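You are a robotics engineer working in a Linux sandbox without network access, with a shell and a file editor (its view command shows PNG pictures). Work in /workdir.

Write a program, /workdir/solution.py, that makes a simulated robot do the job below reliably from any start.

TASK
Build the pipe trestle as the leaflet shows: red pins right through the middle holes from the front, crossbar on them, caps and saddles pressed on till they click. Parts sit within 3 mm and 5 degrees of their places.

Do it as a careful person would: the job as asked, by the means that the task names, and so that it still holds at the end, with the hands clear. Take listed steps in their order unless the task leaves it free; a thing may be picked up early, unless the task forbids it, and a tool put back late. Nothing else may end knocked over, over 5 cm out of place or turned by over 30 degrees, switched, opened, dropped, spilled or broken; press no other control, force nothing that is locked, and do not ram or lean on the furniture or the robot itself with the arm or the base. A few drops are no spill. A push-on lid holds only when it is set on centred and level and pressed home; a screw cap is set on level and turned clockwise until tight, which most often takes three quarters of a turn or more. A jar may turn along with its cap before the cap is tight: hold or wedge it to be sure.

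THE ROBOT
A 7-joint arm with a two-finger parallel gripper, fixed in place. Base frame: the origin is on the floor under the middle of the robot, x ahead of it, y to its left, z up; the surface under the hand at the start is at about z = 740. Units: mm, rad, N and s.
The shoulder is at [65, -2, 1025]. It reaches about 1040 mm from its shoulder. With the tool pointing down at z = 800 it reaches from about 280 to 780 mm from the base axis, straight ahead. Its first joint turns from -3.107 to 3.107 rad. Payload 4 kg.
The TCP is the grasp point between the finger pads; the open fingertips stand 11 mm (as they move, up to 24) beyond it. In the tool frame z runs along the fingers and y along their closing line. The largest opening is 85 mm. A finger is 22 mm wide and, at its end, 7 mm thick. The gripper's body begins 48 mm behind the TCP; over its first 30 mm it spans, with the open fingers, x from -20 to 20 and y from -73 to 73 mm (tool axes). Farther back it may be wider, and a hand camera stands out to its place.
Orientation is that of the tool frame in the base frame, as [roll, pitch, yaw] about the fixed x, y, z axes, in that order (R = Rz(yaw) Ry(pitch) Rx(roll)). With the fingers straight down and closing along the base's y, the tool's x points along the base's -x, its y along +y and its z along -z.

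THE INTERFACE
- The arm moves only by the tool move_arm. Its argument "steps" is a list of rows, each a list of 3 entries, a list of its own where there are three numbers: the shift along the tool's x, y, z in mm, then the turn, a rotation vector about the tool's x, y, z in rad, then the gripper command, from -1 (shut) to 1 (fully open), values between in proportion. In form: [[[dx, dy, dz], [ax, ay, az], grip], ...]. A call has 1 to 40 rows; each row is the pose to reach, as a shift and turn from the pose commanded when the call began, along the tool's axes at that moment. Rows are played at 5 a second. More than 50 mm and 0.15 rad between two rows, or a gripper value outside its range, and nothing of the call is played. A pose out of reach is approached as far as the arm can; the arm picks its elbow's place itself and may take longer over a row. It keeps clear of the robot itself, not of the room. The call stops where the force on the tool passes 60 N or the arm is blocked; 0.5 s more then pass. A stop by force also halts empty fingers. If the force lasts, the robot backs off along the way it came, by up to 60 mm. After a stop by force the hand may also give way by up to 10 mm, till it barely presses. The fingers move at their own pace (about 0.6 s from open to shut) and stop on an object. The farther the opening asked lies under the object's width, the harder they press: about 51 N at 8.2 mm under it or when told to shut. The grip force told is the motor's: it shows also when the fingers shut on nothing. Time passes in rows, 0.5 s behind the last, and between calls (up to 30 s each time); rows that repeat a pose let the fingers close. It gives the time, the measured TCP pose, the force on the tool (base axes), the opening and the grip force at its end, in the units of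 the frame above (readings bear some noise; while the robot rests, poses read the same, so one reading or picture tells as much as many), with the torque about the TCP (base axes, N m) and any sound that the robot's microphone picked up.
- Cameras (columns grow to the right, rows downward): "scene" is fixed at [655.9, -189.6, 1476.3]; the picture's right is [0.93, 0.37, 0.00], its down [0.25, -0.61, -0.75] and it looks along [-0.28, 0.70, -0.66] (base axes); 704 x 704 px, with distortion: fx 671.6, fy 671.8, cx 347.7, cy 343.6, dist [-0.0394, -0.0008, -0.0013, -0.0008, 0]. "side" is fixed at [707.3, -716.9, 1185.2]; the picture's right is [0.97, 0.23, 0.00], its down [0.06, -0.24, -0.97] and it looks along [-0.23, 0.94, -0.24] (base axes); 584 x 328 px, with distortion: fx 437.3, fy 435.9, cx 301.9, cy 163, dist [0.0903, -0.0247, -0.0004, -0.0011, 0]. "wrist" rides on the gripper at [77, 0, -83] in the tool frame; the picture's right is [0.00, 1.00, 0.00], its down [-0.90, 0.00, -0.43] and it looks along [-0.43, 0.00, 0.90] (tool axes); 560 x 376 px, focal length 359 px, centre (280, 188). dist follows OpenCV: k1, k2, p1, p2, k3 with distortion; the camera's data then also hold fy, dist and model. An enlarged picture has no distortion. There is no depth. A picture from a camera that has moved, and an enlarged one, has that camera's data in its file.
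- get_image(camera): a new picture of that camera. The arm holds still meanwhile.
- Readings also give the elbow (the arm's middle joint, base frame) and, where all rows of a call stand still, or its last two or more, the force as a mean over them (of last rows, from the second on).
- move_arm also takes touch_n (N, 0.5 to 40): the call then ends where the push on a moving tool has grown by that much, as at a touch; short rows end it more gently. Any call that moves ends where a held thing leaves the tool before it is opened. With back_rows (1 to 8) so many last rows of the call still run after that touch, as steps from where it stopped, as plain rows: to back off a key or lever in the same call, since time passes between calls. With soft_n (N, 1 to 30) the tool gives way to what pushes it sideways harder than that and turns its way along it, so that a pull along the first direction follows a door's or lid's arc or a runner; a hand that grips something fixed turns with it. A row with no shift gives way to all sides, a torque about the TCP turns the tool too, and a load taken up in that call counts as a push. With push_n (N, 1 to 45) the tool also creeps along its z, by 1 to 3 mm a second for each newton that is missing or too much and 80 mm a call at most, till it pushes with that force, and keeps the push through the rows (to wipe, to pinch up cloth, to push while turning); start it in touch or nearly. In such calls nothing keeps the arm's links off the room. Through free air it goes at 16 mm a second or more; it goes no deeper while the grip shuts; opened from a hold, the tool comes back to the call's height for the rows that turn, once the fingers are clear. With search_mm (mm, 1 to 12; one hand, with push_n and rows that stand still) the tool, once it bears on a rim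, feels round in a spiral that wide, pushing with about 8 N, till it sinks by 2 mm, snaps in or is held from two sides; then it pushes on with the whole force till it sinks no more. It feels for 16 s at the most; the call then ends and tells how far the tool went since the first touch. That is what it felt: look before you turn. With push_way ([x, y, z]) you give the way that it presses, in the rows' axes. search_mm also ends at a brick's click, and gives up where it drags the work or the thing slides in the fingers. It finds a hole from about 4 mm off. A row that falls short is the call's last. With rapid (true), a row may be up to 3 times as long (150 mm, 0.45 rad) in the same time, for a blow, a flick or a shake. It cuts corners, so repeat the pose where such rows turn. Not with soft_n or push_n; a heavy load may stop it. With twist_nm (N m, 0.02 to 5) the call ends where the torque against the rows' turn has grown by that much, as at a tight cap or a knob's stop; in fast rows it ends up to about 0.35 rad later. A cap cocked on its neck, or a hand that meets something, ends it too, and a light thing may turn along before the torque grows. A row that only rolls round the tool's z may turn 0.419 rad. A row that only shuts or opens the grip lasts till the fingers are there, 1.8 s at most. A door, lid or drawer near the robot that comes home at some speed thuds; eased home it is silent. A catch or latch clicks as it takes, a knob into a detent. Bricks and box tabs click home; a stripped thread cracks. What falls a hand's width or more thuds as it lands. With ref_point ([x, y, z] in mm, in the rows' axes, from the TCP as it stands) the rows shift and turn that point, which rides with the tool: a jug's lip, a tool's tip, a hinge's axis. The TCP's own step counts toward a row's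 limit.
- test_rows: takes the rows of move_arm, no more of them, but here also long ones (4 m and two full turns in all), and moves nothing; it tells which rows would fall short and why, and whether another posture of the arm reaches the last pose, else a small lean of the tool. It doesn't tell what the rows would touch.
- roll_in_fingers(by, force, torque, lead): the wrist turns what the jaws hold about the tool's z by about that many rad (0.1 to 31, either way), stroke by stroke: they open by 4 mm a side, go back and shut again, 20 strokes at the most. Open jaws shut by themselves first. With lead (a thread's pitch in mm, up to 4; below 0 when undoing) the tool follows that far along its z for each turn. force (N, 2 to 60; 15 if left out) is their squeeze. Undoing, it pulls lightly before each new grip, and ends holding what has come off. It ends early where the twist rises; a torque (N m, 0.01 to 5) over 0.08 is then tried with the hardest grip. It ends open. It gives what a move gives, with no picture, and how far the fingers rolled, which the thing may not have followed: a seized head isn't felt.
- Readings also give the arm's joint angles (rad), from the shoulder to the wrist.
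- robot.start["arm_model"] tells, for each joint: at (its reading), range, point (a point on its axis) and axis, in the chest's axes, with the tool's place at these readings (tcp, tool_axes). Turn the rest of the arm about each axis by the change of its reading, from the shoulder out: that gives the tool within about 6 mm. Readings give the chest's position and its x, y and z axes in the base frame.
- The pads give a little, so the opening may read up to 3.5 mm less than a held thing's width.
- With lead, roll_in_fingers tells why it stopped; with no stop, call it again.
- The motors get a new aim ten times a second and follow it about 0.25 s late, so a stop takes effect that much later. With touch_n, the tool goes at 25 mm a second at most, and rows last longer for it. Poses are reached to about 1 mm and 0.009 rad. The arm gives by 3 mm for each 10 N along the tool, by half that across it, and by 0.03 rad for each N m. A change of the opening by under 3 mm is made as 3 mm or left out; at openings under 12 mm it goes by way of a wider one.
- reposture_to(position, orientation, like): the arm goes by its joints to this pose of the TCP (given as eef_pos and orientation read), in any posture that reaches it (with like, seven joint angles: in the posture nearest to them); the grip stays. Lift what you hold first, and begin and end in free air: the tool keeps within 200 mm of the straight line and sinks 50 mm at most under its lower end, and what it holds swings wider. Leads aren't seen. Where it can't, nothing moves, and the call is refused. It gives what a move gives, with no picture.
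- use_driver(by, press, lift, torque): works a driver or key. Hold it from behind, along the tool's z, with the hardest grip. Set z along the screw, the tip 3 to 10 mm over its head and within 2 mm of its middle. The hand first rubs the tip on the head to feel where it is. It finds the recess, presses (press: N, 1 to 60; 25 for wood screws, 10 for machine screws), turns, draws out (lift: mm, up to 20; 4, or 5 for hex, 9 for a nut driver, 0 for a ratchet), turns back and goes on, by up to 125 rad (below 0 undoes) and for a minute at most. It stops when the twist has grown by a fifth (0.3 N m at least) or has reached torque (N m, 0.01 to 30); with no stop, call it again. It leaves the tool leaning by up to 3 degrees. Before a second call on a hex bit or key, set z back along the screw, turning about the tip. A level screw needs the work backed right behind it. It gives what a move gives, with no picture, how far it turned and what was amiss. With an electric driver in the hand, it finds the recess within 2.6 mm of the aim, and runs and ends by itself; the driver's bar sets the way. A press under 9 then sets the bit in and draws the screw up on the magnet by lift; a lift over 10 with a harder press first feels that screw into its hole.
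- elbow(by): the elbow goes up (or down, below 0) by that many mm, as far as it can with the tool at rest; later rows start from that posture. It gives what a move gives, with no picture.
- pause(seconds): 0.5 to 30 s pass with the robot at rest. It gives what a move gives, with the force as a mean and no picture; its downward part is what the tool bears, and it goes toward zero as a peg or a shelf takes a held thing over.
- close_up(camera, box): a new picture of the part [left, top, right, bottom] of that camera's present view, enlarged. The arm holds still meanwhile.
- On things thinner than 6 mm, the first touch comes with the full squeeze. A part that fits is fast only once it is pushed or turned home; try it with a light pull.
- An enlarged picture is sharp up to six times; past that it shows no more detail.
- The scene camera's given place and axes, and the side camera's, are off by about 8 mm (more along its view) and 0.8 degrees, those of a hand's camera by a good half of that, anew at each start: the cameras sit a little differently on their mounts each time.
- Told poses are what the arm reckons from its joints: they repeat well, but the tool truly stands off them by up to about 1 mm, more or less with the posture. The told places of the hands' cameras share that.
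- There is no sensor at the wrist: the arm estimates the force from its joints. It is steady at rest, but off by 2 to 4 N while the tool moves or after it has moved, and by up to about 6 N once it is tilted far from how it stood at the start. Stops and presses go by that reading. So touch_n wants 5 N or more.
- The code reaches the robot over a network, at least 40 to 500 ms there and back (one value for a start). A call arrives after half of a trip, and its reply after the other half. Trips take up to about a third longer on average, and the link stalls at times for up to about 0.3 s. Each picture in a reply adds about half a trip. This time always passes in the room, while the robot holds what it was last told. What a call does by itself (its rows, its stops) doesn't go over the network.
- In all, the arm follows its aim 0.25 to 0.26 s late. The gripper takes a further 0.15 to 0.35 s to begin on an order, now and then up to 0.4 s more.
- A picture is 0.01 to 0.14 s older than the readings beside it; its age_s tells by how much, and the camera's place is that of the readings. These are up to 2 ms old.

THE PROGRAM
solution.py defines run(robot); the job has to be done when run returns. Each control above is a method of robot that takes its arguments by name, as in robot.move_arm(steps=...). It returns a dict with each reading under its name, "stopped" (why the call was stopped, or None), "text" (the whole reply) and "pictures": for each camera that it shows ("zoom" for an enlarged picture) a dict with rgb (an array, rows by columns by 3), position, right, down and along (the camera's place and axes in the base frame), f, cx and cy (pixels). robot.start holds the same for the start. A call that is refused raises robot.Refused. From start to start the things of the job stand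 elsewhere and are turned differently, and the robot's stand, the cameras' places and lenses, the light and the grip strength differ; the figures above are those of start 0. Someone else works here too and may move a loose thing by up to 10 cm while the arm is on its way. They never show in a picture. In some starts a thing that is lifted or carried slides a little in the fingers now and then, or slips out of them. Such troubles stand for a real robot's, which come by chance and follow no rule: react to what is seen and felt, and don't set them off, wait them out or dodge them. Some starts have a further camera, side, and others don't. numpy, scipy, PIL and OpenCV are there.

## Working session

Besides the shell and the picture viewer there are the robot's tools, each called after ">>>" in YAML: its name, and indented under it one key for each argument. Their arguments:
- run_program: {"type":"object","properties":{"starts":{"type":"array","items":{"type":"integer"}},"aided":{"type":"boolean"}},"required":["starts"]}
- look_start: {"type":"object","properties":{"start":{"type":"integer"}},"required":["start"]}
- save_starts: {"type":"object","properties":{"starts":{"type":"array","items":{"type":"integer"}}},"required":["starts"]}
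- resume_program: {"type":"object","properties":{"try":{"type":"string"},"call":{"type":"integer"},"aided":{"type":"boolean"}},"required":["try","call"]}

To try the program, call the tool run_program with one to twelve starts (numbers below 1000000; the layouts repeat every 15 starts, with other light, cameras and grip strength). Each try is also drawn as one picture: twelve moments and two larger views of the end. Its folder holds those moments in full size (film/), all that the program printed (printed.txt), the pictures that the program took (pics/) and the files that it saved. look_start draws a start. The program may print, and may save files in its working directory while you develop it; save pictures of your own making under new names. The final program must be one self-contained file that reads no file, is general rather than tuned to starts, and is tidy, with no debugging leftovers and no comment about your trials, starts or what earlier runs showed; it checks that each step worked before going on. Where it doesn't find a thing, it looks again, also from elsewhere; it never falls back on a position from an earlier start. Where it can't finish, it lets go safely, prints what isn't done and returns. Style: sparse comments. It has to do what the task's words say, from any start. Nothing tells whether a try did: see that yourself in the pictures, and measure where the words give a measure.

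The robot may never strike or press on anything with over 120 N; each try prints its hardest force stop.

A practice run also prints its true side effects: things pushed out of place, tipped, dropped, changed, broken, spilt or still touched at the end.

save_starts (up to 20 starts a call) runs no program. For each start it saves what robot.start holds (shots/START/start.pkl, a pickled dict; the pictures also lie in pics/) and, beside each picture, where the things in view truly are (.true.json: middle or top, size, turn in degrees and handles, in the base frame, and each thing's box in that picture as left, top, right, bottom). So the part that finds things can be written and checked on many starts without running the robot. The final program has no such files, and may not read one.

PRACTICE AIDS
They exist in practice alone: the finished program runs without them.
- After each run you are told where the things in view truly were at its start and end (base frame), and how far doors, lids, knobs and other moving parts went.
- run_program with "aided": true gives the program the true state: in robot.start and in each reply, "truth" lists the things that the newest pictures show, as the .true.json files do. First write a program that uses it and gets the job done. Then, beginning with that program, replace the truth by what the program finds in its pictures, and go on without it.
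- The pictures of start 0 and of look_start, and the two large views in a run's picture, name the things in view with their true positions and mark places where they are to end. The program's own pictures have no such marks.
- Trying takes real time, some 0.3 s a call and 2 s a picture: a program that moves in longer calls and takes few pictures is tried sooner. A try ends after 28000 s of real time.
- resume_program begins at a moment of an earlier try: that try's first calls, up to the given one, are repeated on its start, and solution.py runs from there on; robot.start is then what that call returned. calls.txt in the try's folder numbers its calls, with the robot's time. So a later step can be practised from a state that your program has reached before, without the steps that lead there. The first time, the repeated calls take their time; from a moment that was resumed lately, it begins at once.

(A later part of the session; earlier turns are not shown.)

```bash
cd /workdir && cat dev/p5_grips.py dev/p6_scout.py
```

```text
# ---------------------------------------------------------------- grips and places

class Grip:
    """Tool poses in a part's frame: the fingers close along one of its axes and reach past a point by bite."""

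    def __init__(self, kind, point, axis, width, bite, cost=0.0):
        self.point, self.width, self.cost = np.array(point, float), width, cost
        across = frame(point) @ (turn(EZ, np.pi / 2), frame(), turn(EX, np.pi / 2))[axis]
        poses = []
        for flip, tilt in itertools.product((0, np.pi), np.radians(np.arange(-180, 180, 7.5))):
            askew = abs(wrap(4 * tilt)) / 4
            depth = (bite - 11 * np.sin(askew)) / np.cos(askew) - tip_reach(width)
            poses.append(across @ turn(EZ, flip) @ DOWN @ turn(EY, tilt) @ frame((0, 0, depth)))
        self.poses = np.array(poses)[clearance(poses, hand(width + 4), Thing(kind, frame()).solids()) > 1.5]


class Kind:
    """How a kind of part is held, goes in and is pushed home.

    It goes in along way, from depth before its seat, with the point lead first. variants are the poses, each with
    a cost, in which it may be left at its seat, and nudges are changes of aim to try where it does not go in.
    swings are angles by which it may have turned in the fingers, and stages are depths at which to stop and look.
    """

    def __init__(self, name, count, grips, pushes, depth, clicks=False, way=-EZ, lead=(0, 0, 0), standoff=30.0,
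                 variants=None, nudges=None, swings=(), stages=()):
        self.count, self.depth, self.clicks, self.way, self.lead, self.standoff = count, depth, clicks, way, lead, standoff
        self.swings, self.stages = swings, stages
        self.grips, self.pushes = ([Grip(name, *g) for g in given] for given in (grips, pushes))
        self.variants = variants or [(S, 0) for S in SHAPES[name].turns]
        self.nudges = nudges or [frame((x, y, 0)) for x, y in ((0, 0), (0, 0), (1.5, 0), (-1.5, 0), (0, 1.5), (0, -1.5))]


KIT = dict(
    crossbar=Kind("crossbar", 1, [((x, 0, 18), axis, 30, bite, abs(x) + 13 - bite) for x in (0, 25, -25)
                                  for axis in (1, 2) for bite in (13, 0)],
                  [((0, 0, BAR_TOP), axis, 0, -3) for axis in (0, 1)], 71, swings=(0, .06, -.06, .14, -.14)),
    post=Kind("post", 2, [((0, 0, z), axis, 30, 10, (140 - z) / 4) for z in (140, 105, 65) for axis in (0, 1)],
              [((0, 0, POST_LENGTH), axis, 22, -3) for axis in (0, 1)], SOCKET_TOP - PLATE_TOP, swings=(0, .06, -.06, .14, -.14, .25)),
    pin=Kind("pin", 2, [((0, y, 0), 0, 18, bite, cost + 60 - 10 * bite) for y, cost in ((-4, 0), (-10, 10)) for bite in (6, 4)],
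             [((0, -31, 0), 0, 0, 6)], 45,
             way=EY, lead=(0, PIN_TIP, 0), standoff=14.0,
             variants=[(frame((0, -short, 0)) @ turn(EY, roll), 3 * short + 70 * abs(roll))
                       for short in (0, 10) for roll in (0, .2, -.2, .4, -.4)],
             nudges=[frame(), turn(EX, .03)], swings=(.03, .1, .17, .25, .35, .5), stages=(10, 24, 38)),
    saddle=Kind("saddle", 2, [((0, 0, 18), 1, 37, 13), ((0, 0, 18), 1, 37, 9, 4), ((0, 0, 24), 0, 40, 12, 4),
                              ((0, 0, 24), 0, 40, 4, 14)], [((0, 0, 31), 0, 0, -2)], SADDLE_LEG, clicks=True),
    cap=Kind("cap", 2, [((0, 0, z), axis, width, bite, cost) for axis in (0, 1)
                        for z, width, bite, cost in ((16.5, 34, 10.5, 0), (16.5, 34, 2, 25), (6, 25, 4, 15))],
             [((0, 0, 21), axis, 0, -3) for axis in (0, 1)], CAP_PLUG, clicks=True))


class Place:
    """Where a part belongs: on which things, at x along the foot."""

    def __init__(self, kind, x, foot, bases=()):
        self.kind, self.x, self.foot, self.bases = kind, x, foot, bases
        self.part, self.clicked = None, False

    def __str__(self):
        return {-1: "left ", 0: "", 1: "right "}[np.sign(self.x)] + self.kind

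    @property
    def hosts(self):
        return [base.part for base in self.bases] or [self.foot]

    @property
    def goal(self):
        T = self.hosts[0].T
        if self.kind == "post":
            return T @ frame((self.x, 0, PLATE_TOP))
        if self.kind == "pin":
            return frame(T[:3, 3], self.foot.T[:3, :3]) @ frame((0, -PIN_SEAT, MIDDLE_HOLE))
        if self.kind == "crossbar":
            a, b = (post.T[:3, 3] for post in self.hosts)
            return flat(*(a + b) / 2, np.arctan2(*(b - a)[1::-1])) @ frame((0, 0, MIDDLE_HOLE + 4.5))
        return T @ frame((0, 0, POST_LENGTH - CAP_PLUG) if self.kind == "cap" else (self.x, 0, BAR_TOP - SADDLE_LEG))

    @property
    def way(self):
        return self.goal[:3, :3] @ KIT[self.kind].way

    def mouth(self, host):
        """Points round the spot of a host that takes the part."""
        x, z = dict(foot=(self.x, SOCKET_TOP), post=(0, POST_LENGTH), crossbar=(self.x, BAR_TOP))[host.kind]
        return carry(host.T, [(x + a, b, z) for a in (-19, 19) for b in (-19, 19)])

    def misfit(self, part):
        """How far the part stands short of its seat, beside it and askew."""
        offset = self.goal[:3, 3] - part.T[:3, 3]
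        short = offset @ self.way
        askew = min(apart(self.goal @ S, part.T)[1] for S in part.shape.turns)
        return short, np.linalg.norm(offset - short * self.way), askew


def places_on(foot):
    posts = [Place("post", x, foot) for x in (-POST_X, POST_X)]
    pins, caps = ([Place(kind, post.x, foot, [post]) for post in posts] for kind in ("pin", "cap"))
    bar = Place("crossbar", 0, foot, posts)
    return [*posts, *pins, bar, *caps, *(Place("saddle", x, foot, [bar]) for x in (-SADDLE_X, SADDLE_X))]


def top_spots(thing):
    points = carry(thing.T, thing.shape.corners[:8] if thing.kind == "pin" and thing.placed else thing.shape.corners)
    return points[points[:, 2] > points[:, 2].max() - 22]


# ---------------------------------------------------------------- knowing the table

THREE_SIDES, FOUR_SIDES = (2.1, 0, -2.1), (-2.3, -.8, .8, 2.3)


class Scout:
    """Moves the hand about, looks with its camera and keeps track of what stands where."""

    def __init__(self, robot):
        self.robot, self.arm, self.camera = robot, Arm(robot), Camera()
        self.things, self.foot = [], None
        self.floor, self.walls = [(frame(), span(4000, 4000, (0, TABLE_Z)))], []
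        self.bare = np.zeros(len(GRID), bool)
        picture = robot.start["pictures"]["wrist"]
        self.f, self.centre = picture["f"], np.array([picture["cx"], picture["cy"]])
        self.size = np.array(picture["rgb"].shape[1::-1])

    def others(self, thing):
        return [t for t in self.things if t is not thing]

    def obstacles(self, without=None):
        return self.walls + [s for t in self.others(without) if t is not self.arm.held for s in t.solids()]

    def loose(self, kind=None):
        return [t for t in self.things if t.kind in KIT and kind in (None, t.kind) and not t.placed]

    def built(self):
        return [self.foot] + [t for t in self.things if t.placed]

    def missing(self):
        lack = {name: kind.count - sum(t.kind == name for t in self.things) for name, kind in KIT.items()}
        return {name: count for name, count in lack.items() if count > 0}

    def gap(self, T):
        return clearance([T], self.arm.solids(), self.floor + self.obstacles())[0]

    def way_to(self, T):
        return route(self.arm.aim, self.arm.joints[6], T, self.arm.solids(), self.floor + self.obstacles())

    def parked(self, swing=0.0):
        """A pose high up and drawn in, at about the hand's bearing."""
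        bearing, *_, spin = wound(self.arm.aim, self.arm.joints[6])
        return from_polar((min(bearing, 1.1) + swing, 420, TABLE_Z + 360, 0, 0, np.clip(spin, -2.4, 2.4)))

    def keep_low(self, T):
        """Carries the held part just over the table toward T, as far as nothing stands in the way."""
        arm, fixed = self.arm, self.floor + self.obstacles()
        a, b = wound(arm.aim, arm.joints[6]), wound(T, posture(T)[3])
        low = a.copy()
        low[2] += max(0, TABLE_Z + 55 - carry(arm.held.T, arm.held.shape.corners)[:, 2].min())
        if b[2] > low[2] + 40 and low[2] > a[2]:
            b[2] = low[2]
            rise, across = arc(a, low), arc(low, b)
            gaps = np.min([clearance(frame(EZ * z) @ across, arm.solids(), fixed) for z in (0, 40, 80, 120)], axis=0)
            count = np.r_[(gaps > 18) & reachable(across), False].argmin()
            if count > 3 and clearance(rise, arm.solids(), fixed).min() > min(self.gap(arm.aim) - 1.5, 10):
                arm.play(rise + across[:count])

    def go(self, T):
        arm = self.arm
        arm.raise_elbow()
        if arm.held:
            self.keep_low(T)
        if abs(arm.joints[2]) > 1.5 or arm.joints[5] < 0:
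            arm.play(self.way_to(self.parked()), 3)
            if arm.T[2, 3] > TABLE_Z + 300:
                arm.untwist()
        if not arm.play(self.way_to(T), 3):
            raise Trouble("the arm was stopped on its way")
        if not np.allclose(arm.aim, T):
            arm.reach(T)

    def snap(self, spots=None, margin=10):
        """A picture from the hand, enlarged around the spots if any are given."""
        told, box = self.arm.T @ MOUNT, None
        if spots is not None:
            Y = carry(inverse(told @ self.camera.fix), spots)
            depth = np.maximum(Y[:, 2:], 20)
            uv = np.clip(self.f * Y[:, :2] / depth + self.centre, 0, self.size)
            part = max(((np.ptp(uv, axis=0) + 2 * margin * self.f / depth.min()) / self.size).max(), .25)
            if part < .85:
                low = np.clip((uv.min(0) + uv.max(0) - self.size * part) / 2, 0, self.size * (1 - part))
                box = [int(v) for v in (*low, *(low + self.size * part))]
        if box:
            picture = self.robot.close_up(camera="wrist", box=box)["pictures"]["zoom"]
        else:
            picture = self.robot.get_image(camera="wrist")["pictures"]["wrist"]
        return View(picture, told, self.camera, [(self.arm.T, box) for box in hand_boxes(self.arm.width)[:6]])

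    def look(self, thing, spots, R, margin=10):
        """A close picture of spots on a thing, from the handiest pose, turned as R if that shows them all."""
        middle, carried, others = spots.mean(0), self.arm.solids(), self.obstacles(thing)
        inward = unit(np.cross(middle - SHOULDER, EZ))
        options = itertools.product((0, 1.5, -1.5, 3), (0, .15, .3, .5), (0, 25, 50), (0, 30, -30, 65, -65),
                                    (55, 75, 100, 130, 170, 210, 260, 330))
        options = sorted(options, key=lambda o: 100 * abs(o[0]) + 400 * o[1] + o[2] / 4 + abs(o[3]) + o[4])
        turned = {o[:2]: frame(middle, rot(inward * o[1]) @ rot(EZ * o[0]) @ R) for o in options[::-1]}
        poses = np.array([turned[o[:2]] @ frame(np.negative(o[2:])) for o in options])
        best, shown = None, 0
        for T in poses[reachable(poses)]:
            Y = carry(inverse(T @ MOUNT), spots)
            seen = ((np.abs(Y[:, :2]) + margin) * self.f < Y[:, 2:] * self.size / 2).all(1)
            if seen.sum() > shown:
                seen &= ~hidden(carry(inverse(T), spots), MOUNT[:3, 3], carried[:6] + carried[len(hand(0)):], 2)
            if seen.sum() > shown:
                seen &= ~hidden(spots, carry(T, MOUNT[:3, 3]), others, -1)
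            if seen.sum() > shown and self.gap(T) > 15:
                best, shown = T, seen.sum()
                if seen.all():
                    break
        if best is None:
            raise Trouble(f"there is no place to look at the {thing.kind} from")
        self.go(best)
        return self.snap(spots, margin)

    def refit(self, thing, views, give=ON_TABLE, **options):
        fit([thing], views, self.others(thing), give, **options)
        log_fit(self, thing, views)  #dbg
        return thing.score

    def pictures_from(self, choices, spots=None):
        """A picture from the first safe pose of each choice."""
        views = []
        if not self.arm.held:
            self.arm.opening = 85.0
        for poses in choices:
            safe = (T for T in poses if T[2, 3] > TABLE_Z + 225 and reachable(T) and self.gap(T) > 35)
            for T in itertools.islice(safe, 3):
                with contextlib.suppress(NoWay):
                    self.go(T)
                    views.append(self.snap(spots, 25))
                    break
        log_views(views)  #dbg
        return views

    def views_round(self, point, spins, distances, spots=None):
        bearing = polar(frame(point))[0]
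        choices = [[frame(point, from_polar((bearing, 0, 0, aside, -lean, spin))[:3, :3])
                    @ frame(unit(np.array([.33, 0, -1])) * (distance + farther) - MOUNT[:3, 3])
                    for aside in (0, .2, .4, -.2) for lean in (0, .15, .3, .45, .6, .75) for farther in (0, 60, 130)]
                   for spin, distance in zip(spins, itertools.cycle(distances))]
        return self.pictures_from(choices, spots)

    def sweep(self, bearings, spin=0.0):
        """Pictures from high up, along a near and a far arc over the table."""
        middle = polar(self.foot.T)[0]
        return self.pictures_from(
            [from_polar((middle + bearing * less - 360 * aside / radius, radius * nearer, TABLE_Z + 360, aside, -lean, spin))
             for less in (1, .8, .6) for aside in (0, .15, .3) for nearer in (1, .85)]
            for radius, lean, order in ((470, .3, 1), (600, .55, -1)) for bearing in bearings[::order])

    def first_sight(self):
        """Finds the foot and the walls roughly, with the scene camera."""
        self.arm.leave_mast()
        for swing in (0, -.4, -.4):
            self.go(self.parked(swing))
            picture = self.robot.get_image(camera="scene")["pictures"]["scene"]
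            told = frame(picture["position"], np.c_[picture["right"], picture["down"], picture["along"]])
            scene = View(picture, told, Camera(), [])
            found = search("foot", [scene], [], TABLE_AREA, as_laid_out("foot"), LEVEL, 3.0, 4)
            if found and (found[0].score > SURE or swing):
                self.foot, scene.camera.table = found[0], table_colour([scene], found[0])
                self.things, self.walls = [self.foot], walls(bare_table([scene]))
                return scene
        raise Trouble("the foot is not to be seen")

    def find_foot(self, views):
        """Finds the foot anew; what has been built on it goes along."""
        for some in (views, *([view] for view in views_of(self.foot.middle, views))):
            found = search("foot", some, self.loose(), around(self.foot.middle, 160), as_laid_out("foot"), LEVEL, 3.0, 4)
            if found:
                break
        else:
            raise Trouble("the foot is not to be seen")
        before, T = self.foot.T, found[0].T
        self.foot.T = flat(*T[:2, 3], TABLE_Z, yaw_of(T))
        self.refit(self.foot, views, radii=(4, 2.5, 1.5, 1, .7))
        change = self.foot.T @ inverse(before)
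        for thing in self.things:
            if thing.placed:
                thing.T = change @ thing.T
        return change

    def calibrate(self, things, views, radii):
        """Finds how the camera sits on the hand, together with the places of the things."""
        fit(things, views, [t for t in self.things if t not in things], ON_TABLE, radii,
            camera_give=np.array([5, 5, 7, .012, .012, .012]))
        log("mount", len(views), self.camera.fix[:3, 3], rotvec(self.camera.fix[:3, :3]) * 100, show(self.foot))  #dbg

    def find_leaflet(self, scene, views):
        """The leaflet stands in the way and shows pictures of the parts, so it has to be known."""
        found = [t for t in self.things if t.kind == "leaflet"]
        found = found or search("leaflet", [scene, *views], [self.foot], TABLE_AREA, as_laid_out("leaflet"), ON_TABLE, 5.0, 1)
        fit(found, views, [self.foot], ON_TABLE, (14, 10, 6, 4, 2.5, 1.5, 1))
        self.things = [self.foot, *found]

    def survey(self):
        scene = self.first_sight()
        views = self.sweep((.72, .36, 0, -.36, -.72))
        scene.told = self.find_foot(views) @ scene.told
        self.camera.table = table_colour(views, self.foot)
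        self.bare = bare_table(views)
        self.walls = walls(self.bare | bare_table([scene]))
        self.find_leaflet(scene, views)
        close = self.views_round(self.foot.middle, np.linspace(-2.4, 2.4, 7), (300, 400))
        self.calibrate([self.foot], close + views_of(self.foot.middle, views, 3), (14, 10, 6, 4, 2.5, 1.5, 1, 1))
        views += close
        self.find_leaflet(scene, views)
        self.scan(views, TABLE_AREA)
        if self.missing():
            views += self.sweep((1, .55, .18, -.18, -.55, -1), .6)
            self.scan(views, TABLE_AREA)
        self.calibrate([self.foot, *self.loose("post"), *self.loose("crossbar")], views, (1.5, 1, 1, .7))
        self.bare |= bare_table(views)
        for part in self.loose():
            if part.kind == "pin":
                self.floor.append((flat(*part.middle[:2], TABLE_Z, yaw_of(part.T)), span(90, 120, (0, PIN_REST))))
            else:
                self.bare |= hidden(GRID, part.middle + 3000 * EZ, part.solids(), 15)
        log_things(self, views)  #dbg

    def study(self, kind, point, rough=None):
        """Makes sure of a part and of the way it lies with enlarged pictures from three sides."""
        radius = SHAPES[kind].radius
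        spots = carry(rough, SHAPES[kind].corners) if rough is not None else point + corners(span(radius, radius, 28))
        views = self.views_round(point, THREE_SIDES, (300 + radius,), spots)
        found = [settle(kind, rough, views, self.things, ANY_WAY)] if rough is not None else []
        if kind in SMALL:
            found += search_at(kind, views, self.things, point)
        elif found[0].score < .8:
            found += search(kind, views, self.things, around(point, 40), as_leaning(kind), ANY_WAY, tries=12)
        found = distinct([t for t in found if t.score > .55 and shows_colour(t, views, self.things)], self.things)
        log_study(self, kind, point, found, views)  #dbg
        self.things += found[:1]

    def scan(self, views, area):
        """Checks the loose parts against the views and searches the area for those that are missing."""
        for part in self.loose():
            near = views_of(part.middle, views)
            if len(near) > 1 and self.refit(part, near, radii=(3, 2, 1, .7, .5)) < LIKELY:
                self.things.remove(part)
        known = GRID[self.bare, :2]
        area = np.maximum(area[0], known.min(0)), np.minimum(area[1], known.max(0))
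        doubtful = {}
        for kind, count in self.missing().items():
            doubtful[kind] = search(kind, views, self.things, area, as_laid_out(kind), ON_TABLE)
            self.things += [t for t in doubtful[kind][:count] if t.score > CERTAIN and t.T[2, 2] > .99]
        for kind, count in self.missing().items():
            found = distinct(doubtful[kind], self.things)
            for poses in (as_fallen,) if kind in SMALL else (as_fallen, as_leaning):
                if sum(t.score > SURE for t in found) < count:
                    found += search(kind, views, self.things, area, poses(kind), ANY_WAY, tries=14)
                    found = distinct(found, self.things)
            leads = [(t.score, t.body, t.T) for t in found]
            if kind in SMALL:
                leads += [(merit + .2, point, None) for merit, point in blotches(kind, views, self.things, area, count + 1)]
            studied = []
            for _, point, rough in sorted(leads, key=lambda lead: -lead[0])[:count + 3]:
                if kind in self.missing() and all(np.hypot(*(point - other)[:2]) > 12 for other in studied):
                    self.study(kind, point, rough)
                    studied.append(point)

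    def search_trestle(self, place):
        """Looks for a part that has landed in its place or on top of the trestle."""
        kind, shape, goal, depth = place.kind, SHAPES[place.kind], place.goal, KIT[place.kind].depth
        views = self.views_round(carry(goal, shape.middle), THREE_SIDES, (330,), carry(goal, shape.corners))
        found = [Thing(kind, shifted(goal, -place.way * short) @ turn(axis, 5 / shape.radius))
                 for short in np.arange(0, depth + 5, 5) for axis in (0 * EZ, EX, -EX, EY, -EY)]
        for part in found:
            fit([part], views, self.things, ANY_WAY, (4, 2.5, 1.5, 1, .7, .5))
        part = max(found, key=lambda t: t.evidence)
        short, aside, askew = place.misfit(part)
        log("in place?", show(part), "short", short, "aside", aside, "askew", askew); log_study(self, kind, goal[:3, 3], [part], views)  #dbg
        if part.score > SURE and short > -3 and shows_colour(part, views, self.things):
            self.things.append(part)
            if short < depth - 3 and aside < 4 and askew < .15:
                place.part, part.placed = part, True
        elif kind in SMALL:
            middle = self.foot.middle + 120 * EZ
            views = self.views_round(middle, THREE_SIDES, (350,))
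            poses = as_fallen(kind, {round(top_spots(t)[:, 2].max() - TABLE_Z) for t in self.built()})
            poses += [shape.resting(np.eye(3), floor=goal[2, 3] - TABLE_Z + 4)]
            for lead in search(kind, views, self.things, around(middle, 130), poses, ANY_WAY, tries=14, masked=False)[:2]:
                if kind in self.missing():
                    self.study(kind, lead.body, lead.T)

    def find_again(self, thing, place):
        """Looks for a thing round where it last was, then on the trestle, then farther afield."""
        point, views = np.r_[thing.middle[:2], TABLE_Z], []
        self.things = self.others(thing)
        for reach, distance in ((170, 330), (320, 480)):
            views += self.views_round(point, FOUR_SIDES, (distance,))
            self.scan(views, around(point, reach))
            if reach < 200 and place.kind in self.missing():
                self.search_trestle(place)
            log_things(self, views)  #dbg
            if not self.missing():
                return
        self.scan(views + self.sweep((.9, .45, 0, -.45, -.9)), TABLE_AREA)
```

```bash
cd /workdir && cat dev/p7_build.py
```

```text
# ---------------------------------------------------------------- building

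class Builder(Scout):
    def __init__(self, robot):
        super().__init__(robot)
        self.as_gripped, self.failed_grips = None, []

    # Planning

    def effort(self, part, poses, width, shifts=(), most_lean=1.08, play=PLAY):
        """The cost of having the hand at each pose; infinite where it cannot be, also when shifted or drawn back."""
        lean = np.arccos(np.clip(-poses[:, 2, 2], -1, 1))
        stops = [poses @ frame((0, 0, -back)) for back in (0, HOVER / 2, HOVER)]
        stops = np.stack(stops + [frame(shift) @ poses for shift in shifts], 1)
        fine = np.flatnonzero(lean < most_lean)
        fine = fine[reachable(stops[fine]).all(1)]
        fine = fine[clearance(poses[fine], hand(width)[:2] + hand(width + play), self.floor, 3) > 2]
        gap = clearance(stops[fine].reshape(-1, 4, 4), hand(width + play), self.obstacles(part), 20)
        gap = gap.reshape(-1, stops.shape[1]).min(1)
        _, twist, _, roll, _ = posture(poses[fine])
        cost = np.full(len(poses), np.inf)
        cost[fine] = np.where(gap > 1.5, 50 * lean[fine] * (1 + lean[fine]) + 8 * twist + roll ** 2 + 60 / np.maximum(gap, 1), np.inf)
        for T in self.failed_grips:
            cost += 80 * ((np.linalg.norm(poses[:, :3, 3] - T[:3, 3], axis=1) < 15) & (poses[:, :3, 0] @ T[:3, 0] > .95))
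        return cost

    def efforts(self, part, T, **options):
        """The cost of each of the kind's grips on the part standing at T."""
        costs = []
        for grip in KIT[part.kind].grips:
            lever = np.hypot(*(T[:2, :3] @ (grip.point - part.shape.middle)))
            costs.append(self.effort(part, T @ grip.poses, grip.width, **options) + grip.cost + (lever / 8) ** 2)
        return np.concatenate(costs)

    def free_spots(self, part):
        """Up to three bare spots of the table, well apart, with room for the part and the hand."""
        reach = part.shape.radius + 15
        radius = np.hypot(*(GRID - SHOULDER)[:, :2].T)
        spots = [p for p in GRID[self.bare & (radius > 380) & (radius < 680) & ~(GRID[:, :2] % 30).any(1)]
                 if self.bare[np.linalg.norm(GRID - p, axis=1) < reach].mean() > .98]
        room = clearance([frame(p) for p in spots], [(frame(), span(1, 1, (0, 200)))], self.obstacles(part), reach + 50)
        ranked = sorted((np.linalg.norm(p - part.middle) / 6 + abs(np.hypot(*(p - SHOULDER)[:2]) - 540) / 4 - r, i)
                        for i, (p, r) in enumerate(zip(spots, room)) if r > reach)
        chosen = []
        for _, i in ranked:
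            if len(chosen) < 3 and all(np.linalg.norm(spots[i] - p) > 100 for p in chosen):
                chosen.append(spots[i])
        return chosen

    def resting_places(self, part):
        """Ways to set the part down, as the pose when let go and the pose once it lies. The crossbar may tip over."""
        shape, tips = part.shape, (0, .65, -.65) if part.kind == "crossbar" else (0,)
        square = [R for R in shape.rests if np.abs(R).max(1).min() > .999]
        for spot, R, S, quarter, tip in itertools.product(self.free_spots(part), square, shape.turns, range(4), tips):
            R = rot(EZ * (polar(frame(spot))[0] + quarter * np.pi / 2)) @ R @ S[:3, :3]
            yield shape.resting(R @ rot(EX * tip), spot[:2]), shape.resting(R, spot[:2])

    def plan(self, part, place):
        """A grip for the part, with either its pose at the seat or a resting place that gets it nearer to one."""
        kind = KIT[part.kind]
        grips = [(grip, G) for grip in kind.grips for G in grip.poses]
        shifts = [-place.way * kind.depth / 2, -place.way * (kind.depth + kind.standoff)]
        seats = np.array([self.efforts(part, place.goal @ S, shifts=shifts, most_lean=.6) + cost for S, cost in kind.variants])
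        if part.kind == "pin":  # its tilt shows best with the camera on the side of its tip
            seats += [45 * (G[1, 0] < 0) for _, G in grips]
        take, onward = self.efforts(part, part.T), seats.min(0)
        rests = list(self.resting_places(part)) if (take + onward).min() > 150 else []
        if rests:
            put = np.array([self.efforts(part, T, play=SLIGHT) + 70 + 30 * apart(T, lying)[1] for T, lying in rests])
            retake = np.array([self.efforts(part, lying) for _, lying in rests])
            for _ in range(3):
                detours = put + (retake + onward).min(1)[:, None]
                onward = np.minimum(onward, detours.min(0))
        k = (take + onward).argmin()
        log("plan", place, "cost", (take + onward)[k], "rests", len(rests), "direct", onward[k] == seats[:, k].min(), "w", grips[k][0].width, grips[k][0].point, "lean", np.degrees(np.arccos(min(1, -(part.T @ grips[k][1])[2, 2]))), "side", grips[k][1][1, 0])  #dbg
        if np.isinf((take + onward)[k]):
            return None
        if onward[k] < seats[:, k].min():
            return *grips[k], None, rests[detours[:, k].argmin()]
        return *grips[k], kind.variants[seats[:, k].argmin()][0], None

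    def awkward_grip(self, part):
        """A grip that comes askew or takes the part shallowly, with the pose in which it then holds the part."""
        options, own, pivot = [], Thing(part.kind, frame()).solids(), frame((0, 0, 14))
        twists = (0, .3, -.3, .6, -.6) if part.kind in SMALL else (0,)
        for grip, lean, twist, back in itertools.product(KIT[part.kind].grips, np.linspace(-.48, .48, 9), twists, (0, 3, 6, 10)):
            askew = np.hypot(lean, twist)
            width = grip.width * (1 + askew / 2)
            poses = grip.poses @ backed(pivot @ turn((lean, 0, twist), 1) @ inverse(pivot), back)
            costs = self.effort(part, part.T @ poses, width) + grip.cost + 200 * askew + 8 * back
            options += [(costs[k], grip, width, poses[k], backed(grip.poses[k], back)) for k in np.flatnonzero(costs < np.inf)]
        for _, grip, width, G, hold in sorted(options, key=lambda option: option[0]):
            if (clearance([G], hand(width + PLAY), own)[0] > 2
                    and all(clearance([G], [pad], own)[0] < -4 for pad in hand(grip.width / 3)[:2])):
                log("awkward", part.kind, grip.point, "cost", _, "askew", apart(G, hold)[1])  #dbg
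                return grip, G, hold
        raise Lost(part, "lies where no grip suits it")

    # Handling

    def confirm(self, part, shifts, give):
        """Measures a loose part from where the hand is and tells how far off it was."""
        view, before = self.snap(top_spots(part), 15), part.T
        self.refit(part, [view], give)
        stayed = part.T, part.score, 1.2 * part.evidence
        part.T = shifted(before, align([part], view, self.things, shifts))
        if self.refit(part, [view]) < LIKELY or part.evidence < stayed[2]:
            part.T, part.score = stayed[:2]
        return np.linalg.norm(part.middle - carry(before, part.shape.middle)) if part.score > LIKELY else np.inf

    def take(self, part, grip, G, hold):
        arm, spare = self.arm, grip.width * apart(G, hold)[1] / 2
        arm.opening = grip.width + spare + PLAY
        self.failed_grips.append(part.T @ G)
        self.go(backed(part.T @ G, HOVER))
        if self.confirm(part, level_shifts(6), ON_TABLE) > 9:
            raise Lost(part, "is not where it was")
        T = part.T @ G
        arm.slide(backed(T, HOVER - 20), rest=0)
        if arm.slide(T, rest=0, touch_n=10):
            arm.trim(T)
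            along = np.outer(np.arange(-110, 110), unit(np.cross(T[:3, 1], EZ)))
            if self.confirm(part, along, np.array([.5, .5, 0, 0, 0, .01])) < 3:
                arm.set_opening(0)
        if arm.opening or not -4 < arm.width - grip.width < 4 + 2 * spare:
            self.let_go(grip.width + spare + PLAY)
            raise Lost(part, "could not be gripped")
        self.failed_grips.pop()
        slack = inverse(arm.T) @ T
        arm.held, arm.held_width = part, min(arm.width, grip.width)
        arm.in_hand = self.as_gripped = frame(slack[:3, 3] * (1, 0, 1), rot(rotvec(slack[:3, :3]) * EY)) @ inverse(hold)
        lifted = shifted(T, 30 * EZ)
        arm.slide(lifted if reachable(lifted) and self.gap(lifted) >= self.gap(backed(T, 30)) else backed(T, 30))

    def let_go(self, opening):
        self.arm.held = None
        self.arm.set_opening(opening)
        self.arm.back_off()

    def check_hold(self):
        """Sees how the part sits in the fingers: it may have sunk, or swung with its heavy end down."""
        arm, part = self.arm, self.arm.held
        part.T = before = arm.T @ self.as_gripped
        across, pads = arm.T[:3, 1], carry(arm.T, (0, 0, 12))
        level = unit(np.cross(across, EZ))
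        axes = np.c_[level, across, np.cross(level, across)]
        lever = np.cross(part.middle - pads, across)[2]
        droop, doubt = across * np.copysign(1, lever), 1.15 if abs(lever) > 8 else 1.35
        view = self.snap(carry(part.T, part.shape.corners[:8] if part.kind == "pin" else part.shape.corners), 12)
        part.T = shifted(before, align([part], view, self.things, np.outer(np.arange(0, 28), -axes[:, 2])))
        score = self.refit(part, [view], np.array([.15, 1, 5, 0, 0, 0]), axes=axes)
        risen = (part.T - before)[:3, 3] @ axes[:, 2] > 1.5
        sunk, evidence, swung = part.T if score > .3 and not risen else before, max(part.evidence, 0) * doubt, before
        log_hold(self, before, "sunk")  #dbg
        for swing, turning in [(0, 0)] + [(swing, .2) for swing in KIT[part.kind].swings]:
            part.T = frame(pads, rot(droop * swing)) @ shifted(before, -pads)
            part.T = shifted(part.T, align([part], view, self.things, level_shifts(12 if turning == 0 else 8)[:, [0, 2, 1]] @ axes.T / 2))
            fit([part], [view], self.others(part), np.array([1.5, 1, 4, 0, turning, 0]), (2, 1.5, 1, .7, .5, .5), axes)
            log_hold(self, before, "swung")  #dbg
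            if turning and part.evidence > evidence:
                swung, evidence = part.T, part.evidence
            elif not turning and part.evidence > evidence + 5:
                sunk, evidence = part.T, part.evidence * doubt
        part.T = swung if apart(before, swung)[1] > .03 else sunk
        arm.in_hand = inverse(arm.T) @ part.T
        log_hold(self, before, "chosen")  #dbg

    def set_down(self, T, lying):
        arm, part = self.arm, self.arm.held
        self.go(shifted(T @ inverse(arm.in_hand), 45 * EZ))
        self.check_hold()
        arm.trim(shifted(T @ inverse(arm.in_hand), 20 * EZ))
        arm.slide(shifted(T @ inverse(arm.in_hand), -15 * EZ), 3, touch_n=6)
        self.let_go(arm.width + (PLAY if self.gap(arm.T) > 6 else SLIGHT))
        part.T, self.things = lying, self.others(part)
        self.study(part.kind, part.body, lying)
        if part.kind in self.missing():
            raise Lost(part, "did not stay where it was put")

    def put_away(self):
        """Sets the held part down on a free spot."""
        part, G = self.arm.held, inverse(self.arm.in_hand)
        rests = [rest for rest in self.resting_places(part) if np.allclose(*rest)]
        costs = self.effort(part, np.array([shifted(T @ G, 3 * EZ) for T, _ in rests]).reshape(-1, 4, 4), self.arm.width)
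        if not np.isfinite(costs).any():
            raise Trouble(f"there is no room to set the {part.kind} down")
        self.set_down(*rests[costs.argmin()])

    def sight(self, place, host, R):
        """Measures the thing that takes the part, with the hand turned as it will be there."""
        for again in (False, True):
            view, before = self.look(host, place.mouth(host), R, 10 if host.kind == "post" else 25), host.T
            host.T = shifted(before, align(self.built(), view, self.things, level_shifts(6)))
            score = self.refit(host, [view], np.array([3, 3, 0, 0, 0, .02 if host.kind == "post" else .002]))
            if score > LIKELY and (again or apart(before, host.T)[0] < 3.5):
                return
            host.T = before
            if not again:
                self.find_foot(self.views_round(self.foot.middle, FOUR_SIDES, (400,)))
        raise Trouble(f"the {host.kind} is not where it was")

    def enters(self, place, T):
        """Goes in by stages and tells whether the trestle stayed; it slides too easily for a miss to be felt."""
        kind, way, stands = KIT[place.kind], place.way, []
        for depth in (-5, *kind.stages):
            if stands and not self.arm.slide(shifted(T, way * (depth - kind.depth)), 3, touch_n=9):
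                return False
            stands.append(align(self.built(), self.snap(), self.things, np.outer(np.arange(-4, 24, .5), way)) @ way)
            log("stage", depth, stands[-1]); log_stage(self)  #dbg
            if stands[-1] > stands[0] + 2:
                return False
        return True

    def insert(self, place, S):
        arm, part, kind = self.arm, self.arm.held, KIT[place.kind]
        for nudge in kind.nudges:
            for host in place.hosts:
                self.sight(place, host, (place.goal @ S @ inverse(arm.in_hand))[:3, :3])
            goal, way = place.goal @ nudge @ S, place.way
            self.go(shifted(goal @ inverse(arm.in_hand), -way * (kind.depth + kind.standoff)))
            self.check_hold()
            T, clicks = goal @ inverse(arm.in_hand), arm.clicks
            mouth, left = shifted(T, -way * (kind.depth + 5)), kind.depth
            if not reachable([T, mouth], .1).all():
                raise Trouble(f"the {part.kind} has swung too far in the fingers")
            arm.trim(mouth, carry(arm.in_hand, kind.lead))
            for force in (8, 12) if not kind.stages or self.enters(place, T) else ():
                arm.slide(shifted(T, way * 4), 3, touch_n=force)
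                left = (goal - part.T)[:3, 3] @ way
                log("left", place, left, (goal - part.T)[:3, 3], "F", arm.force)  #dbg
                if not 6 < left < kind.depth - 8:
                    break
            if left < 6:
                if kind.clicks and arm.clicks == clicks:
                    arm.press(way, 28)
                place.part, place.clicked, part.placed = part, arm.clicks > clicks, True
                self.let_go(arm.width + 12)
                part.T = shifted(place.goal, -way * max(0, place.misfit(part)[0]))
                return
            arm.slide(shifted(T, -way * (kind.depth + kind.standoff)), 6)
        raise Trouble(f"the {part.kind} does not go in")

    def push_home(self, place):
        """Pushes the part on with the fingertips."""
        arm, part, kind, way = self.arm, place.part, KIT[place.kind], place.way
        travel = max(0, place.misfit(part)[0])
        options = [(cost, push.width, T) for push in kind.pushes for T, cost in
                   zip(part.T @ push.poses, self.effort(part, part.T @ push.poses, push.width, [way * (travel + 3)], .5))]
        cost, width, T = min(options, key=lambda option: option[0])
        if np.isinf(cost):
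            raise Trouble(f"the fingertips cannot get at the {part.kind}")
        arm.opening, clicks = width, arm.clicks
        self.go(backed(T, 35))
        if not arm.slide(T, 5, touch_n=10):
            arm.back_off()
            return
        arm.trim(T)
        arm.slide(shifted(T, way * (travel + 18 if kind.clicks else travel + 9)), 3, touch_n=8 if place.kind == "pin" else 12)
        if kind.clicks and arm.clicks == clicks:
            arm.press(way, 45)
        if kind.clicks and arm.clicks == clicks:
            arm.slide(shifted(arm.aim, way * 5), 1.5, rest=0)
        log("pushed", place, "clicks", arm.clicks - clicks, "F", arm.force)  #dbg
        place.clicked |= arm.clicks > clicks
        arm.slide(T, rest=2)
        arm.slide(backed(T, 35))
        part.T = place.goal

    def secure(self, place):
        """Checks that the part sits in its place, and pushes it home where it does not."""
        part, kind = place.part, KIT[place.kind]
        for pushes in range(4):
            view = self.look(part, top_spots(part), self.arm.aim[:3, :3])
            part.T = shifted(part.T, align([part], view, self.things, np.outer(np.arange(-6, 12), -place.way)))
            self.refit(part, [view], np.array([2, 2, 2, .01, .01, .03]))
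            short, aside, askew = place.misfit(part)
            log("!! misfit", place, "short", short, "aside", aside, "askew", np.degrees(askew), "score", float(part.score), "clicked", place.clicked)  #dbg
            if part.score < .35 or aside > 4 or askew > .15:
                break
            if short < (3.5 if place.clicked else 2) and (place.clicked or not kind.clicks or pushes > 1):
                part.T = place.goal
                return
            if pushes < 3:
                self.push_home(place)
        place.part, part.placed = None, False
        raise Lost(part, "does not sit right")

    def choose(self, place):
        """The loose part to take next: one that has fallen, else the nearest."""
        if not self.loose(place.kind):
            self.scan(self.sweep((.9, .45, 0, -.45, -.9), -.6), TABLE_AREA)
        if not self.loose(place.kind):
            raise Lost(Thing(place.kind, place.goal), "is not to be seen")
        return min(self.loose(place.kind), key=lambda t: (t.T[2, 2] > .999, np.linalg.norm(t.middle - place.goal[:3, 3])))

    def bring(self, place):
        """Takes a part to its place, or one step nearer to a grip that suits the place."""
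        part = self.choose(place)
        plan = self.plan(part, place)
        if not plan:
            self.take(part, *self.awkward_grip(part))
            return self.put_away()
        grip, G, S, rest = plan
        self.take(part, grip, G, G)
        if rest:
            self.set_down(*rest)
        else:
            self.insert(place, S)

    def fill(self, place):
        sought, troubles = None, []
        for _ in range(24):
            try:
                if sought:
                    self.find_again(sought, place)
                    sought = None
                if self.arm.held:
                    self.put_away()
                if not place.part:
                    self.bring(place)
                if place.part:
                    return self.secure(place)
            except Trouble as trouble:
                print(f"{place}: {trouble}")
                log("!! trouble", place, trouble)  #dbg
                sought = trouble.thing if isinstance(trouble, Lost) else sought
                troubles.append(str(trouble))
                if troubles.count(str(trouble)) > (7 if isinstance(trouble, Lost) else 4):
                    break
        raise Trouble(f"the {place} could not be fitted")

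    def prepare(self):
        for last in (False, False, True):
            try:
                return self.survey()
            except Trouble as trouble:
                if last:
                    raise
                print(f"Looking round: {trouble}")

    def withdraw(self):
        """Lets go of anything held and lifts the hand clear."""
        arm = self.arm
        with contextlib.suppress(Trouble):
            if arm.held:
                self.put_away()
        with contextlib.suppress(Trouble):
            if arm.held:
                arm.slide(shifted(arm.aim, EZ * (TABLE_Z - arm.aim[2, 3])), 5, touch_n=8)
                self.let_go(arm.width + PLAY)
        with contextlib.suppress(Trouble):
            self.go(self.parked())


def run(robot):
    builder, left = Builder(robot), ["the whole trestle"]
    try:
        builder.prepare()
        left = places_on(builder.foot)
        while left:
            builder.fill(left[0])
            left.pop(0)
    except Trouble as trouble:
        print(f"Stopped: {trouble}. Not done:", ", ".join(map(str, left)))
    else:
        print("The trestle is built.")
    builder.withdraw()
```

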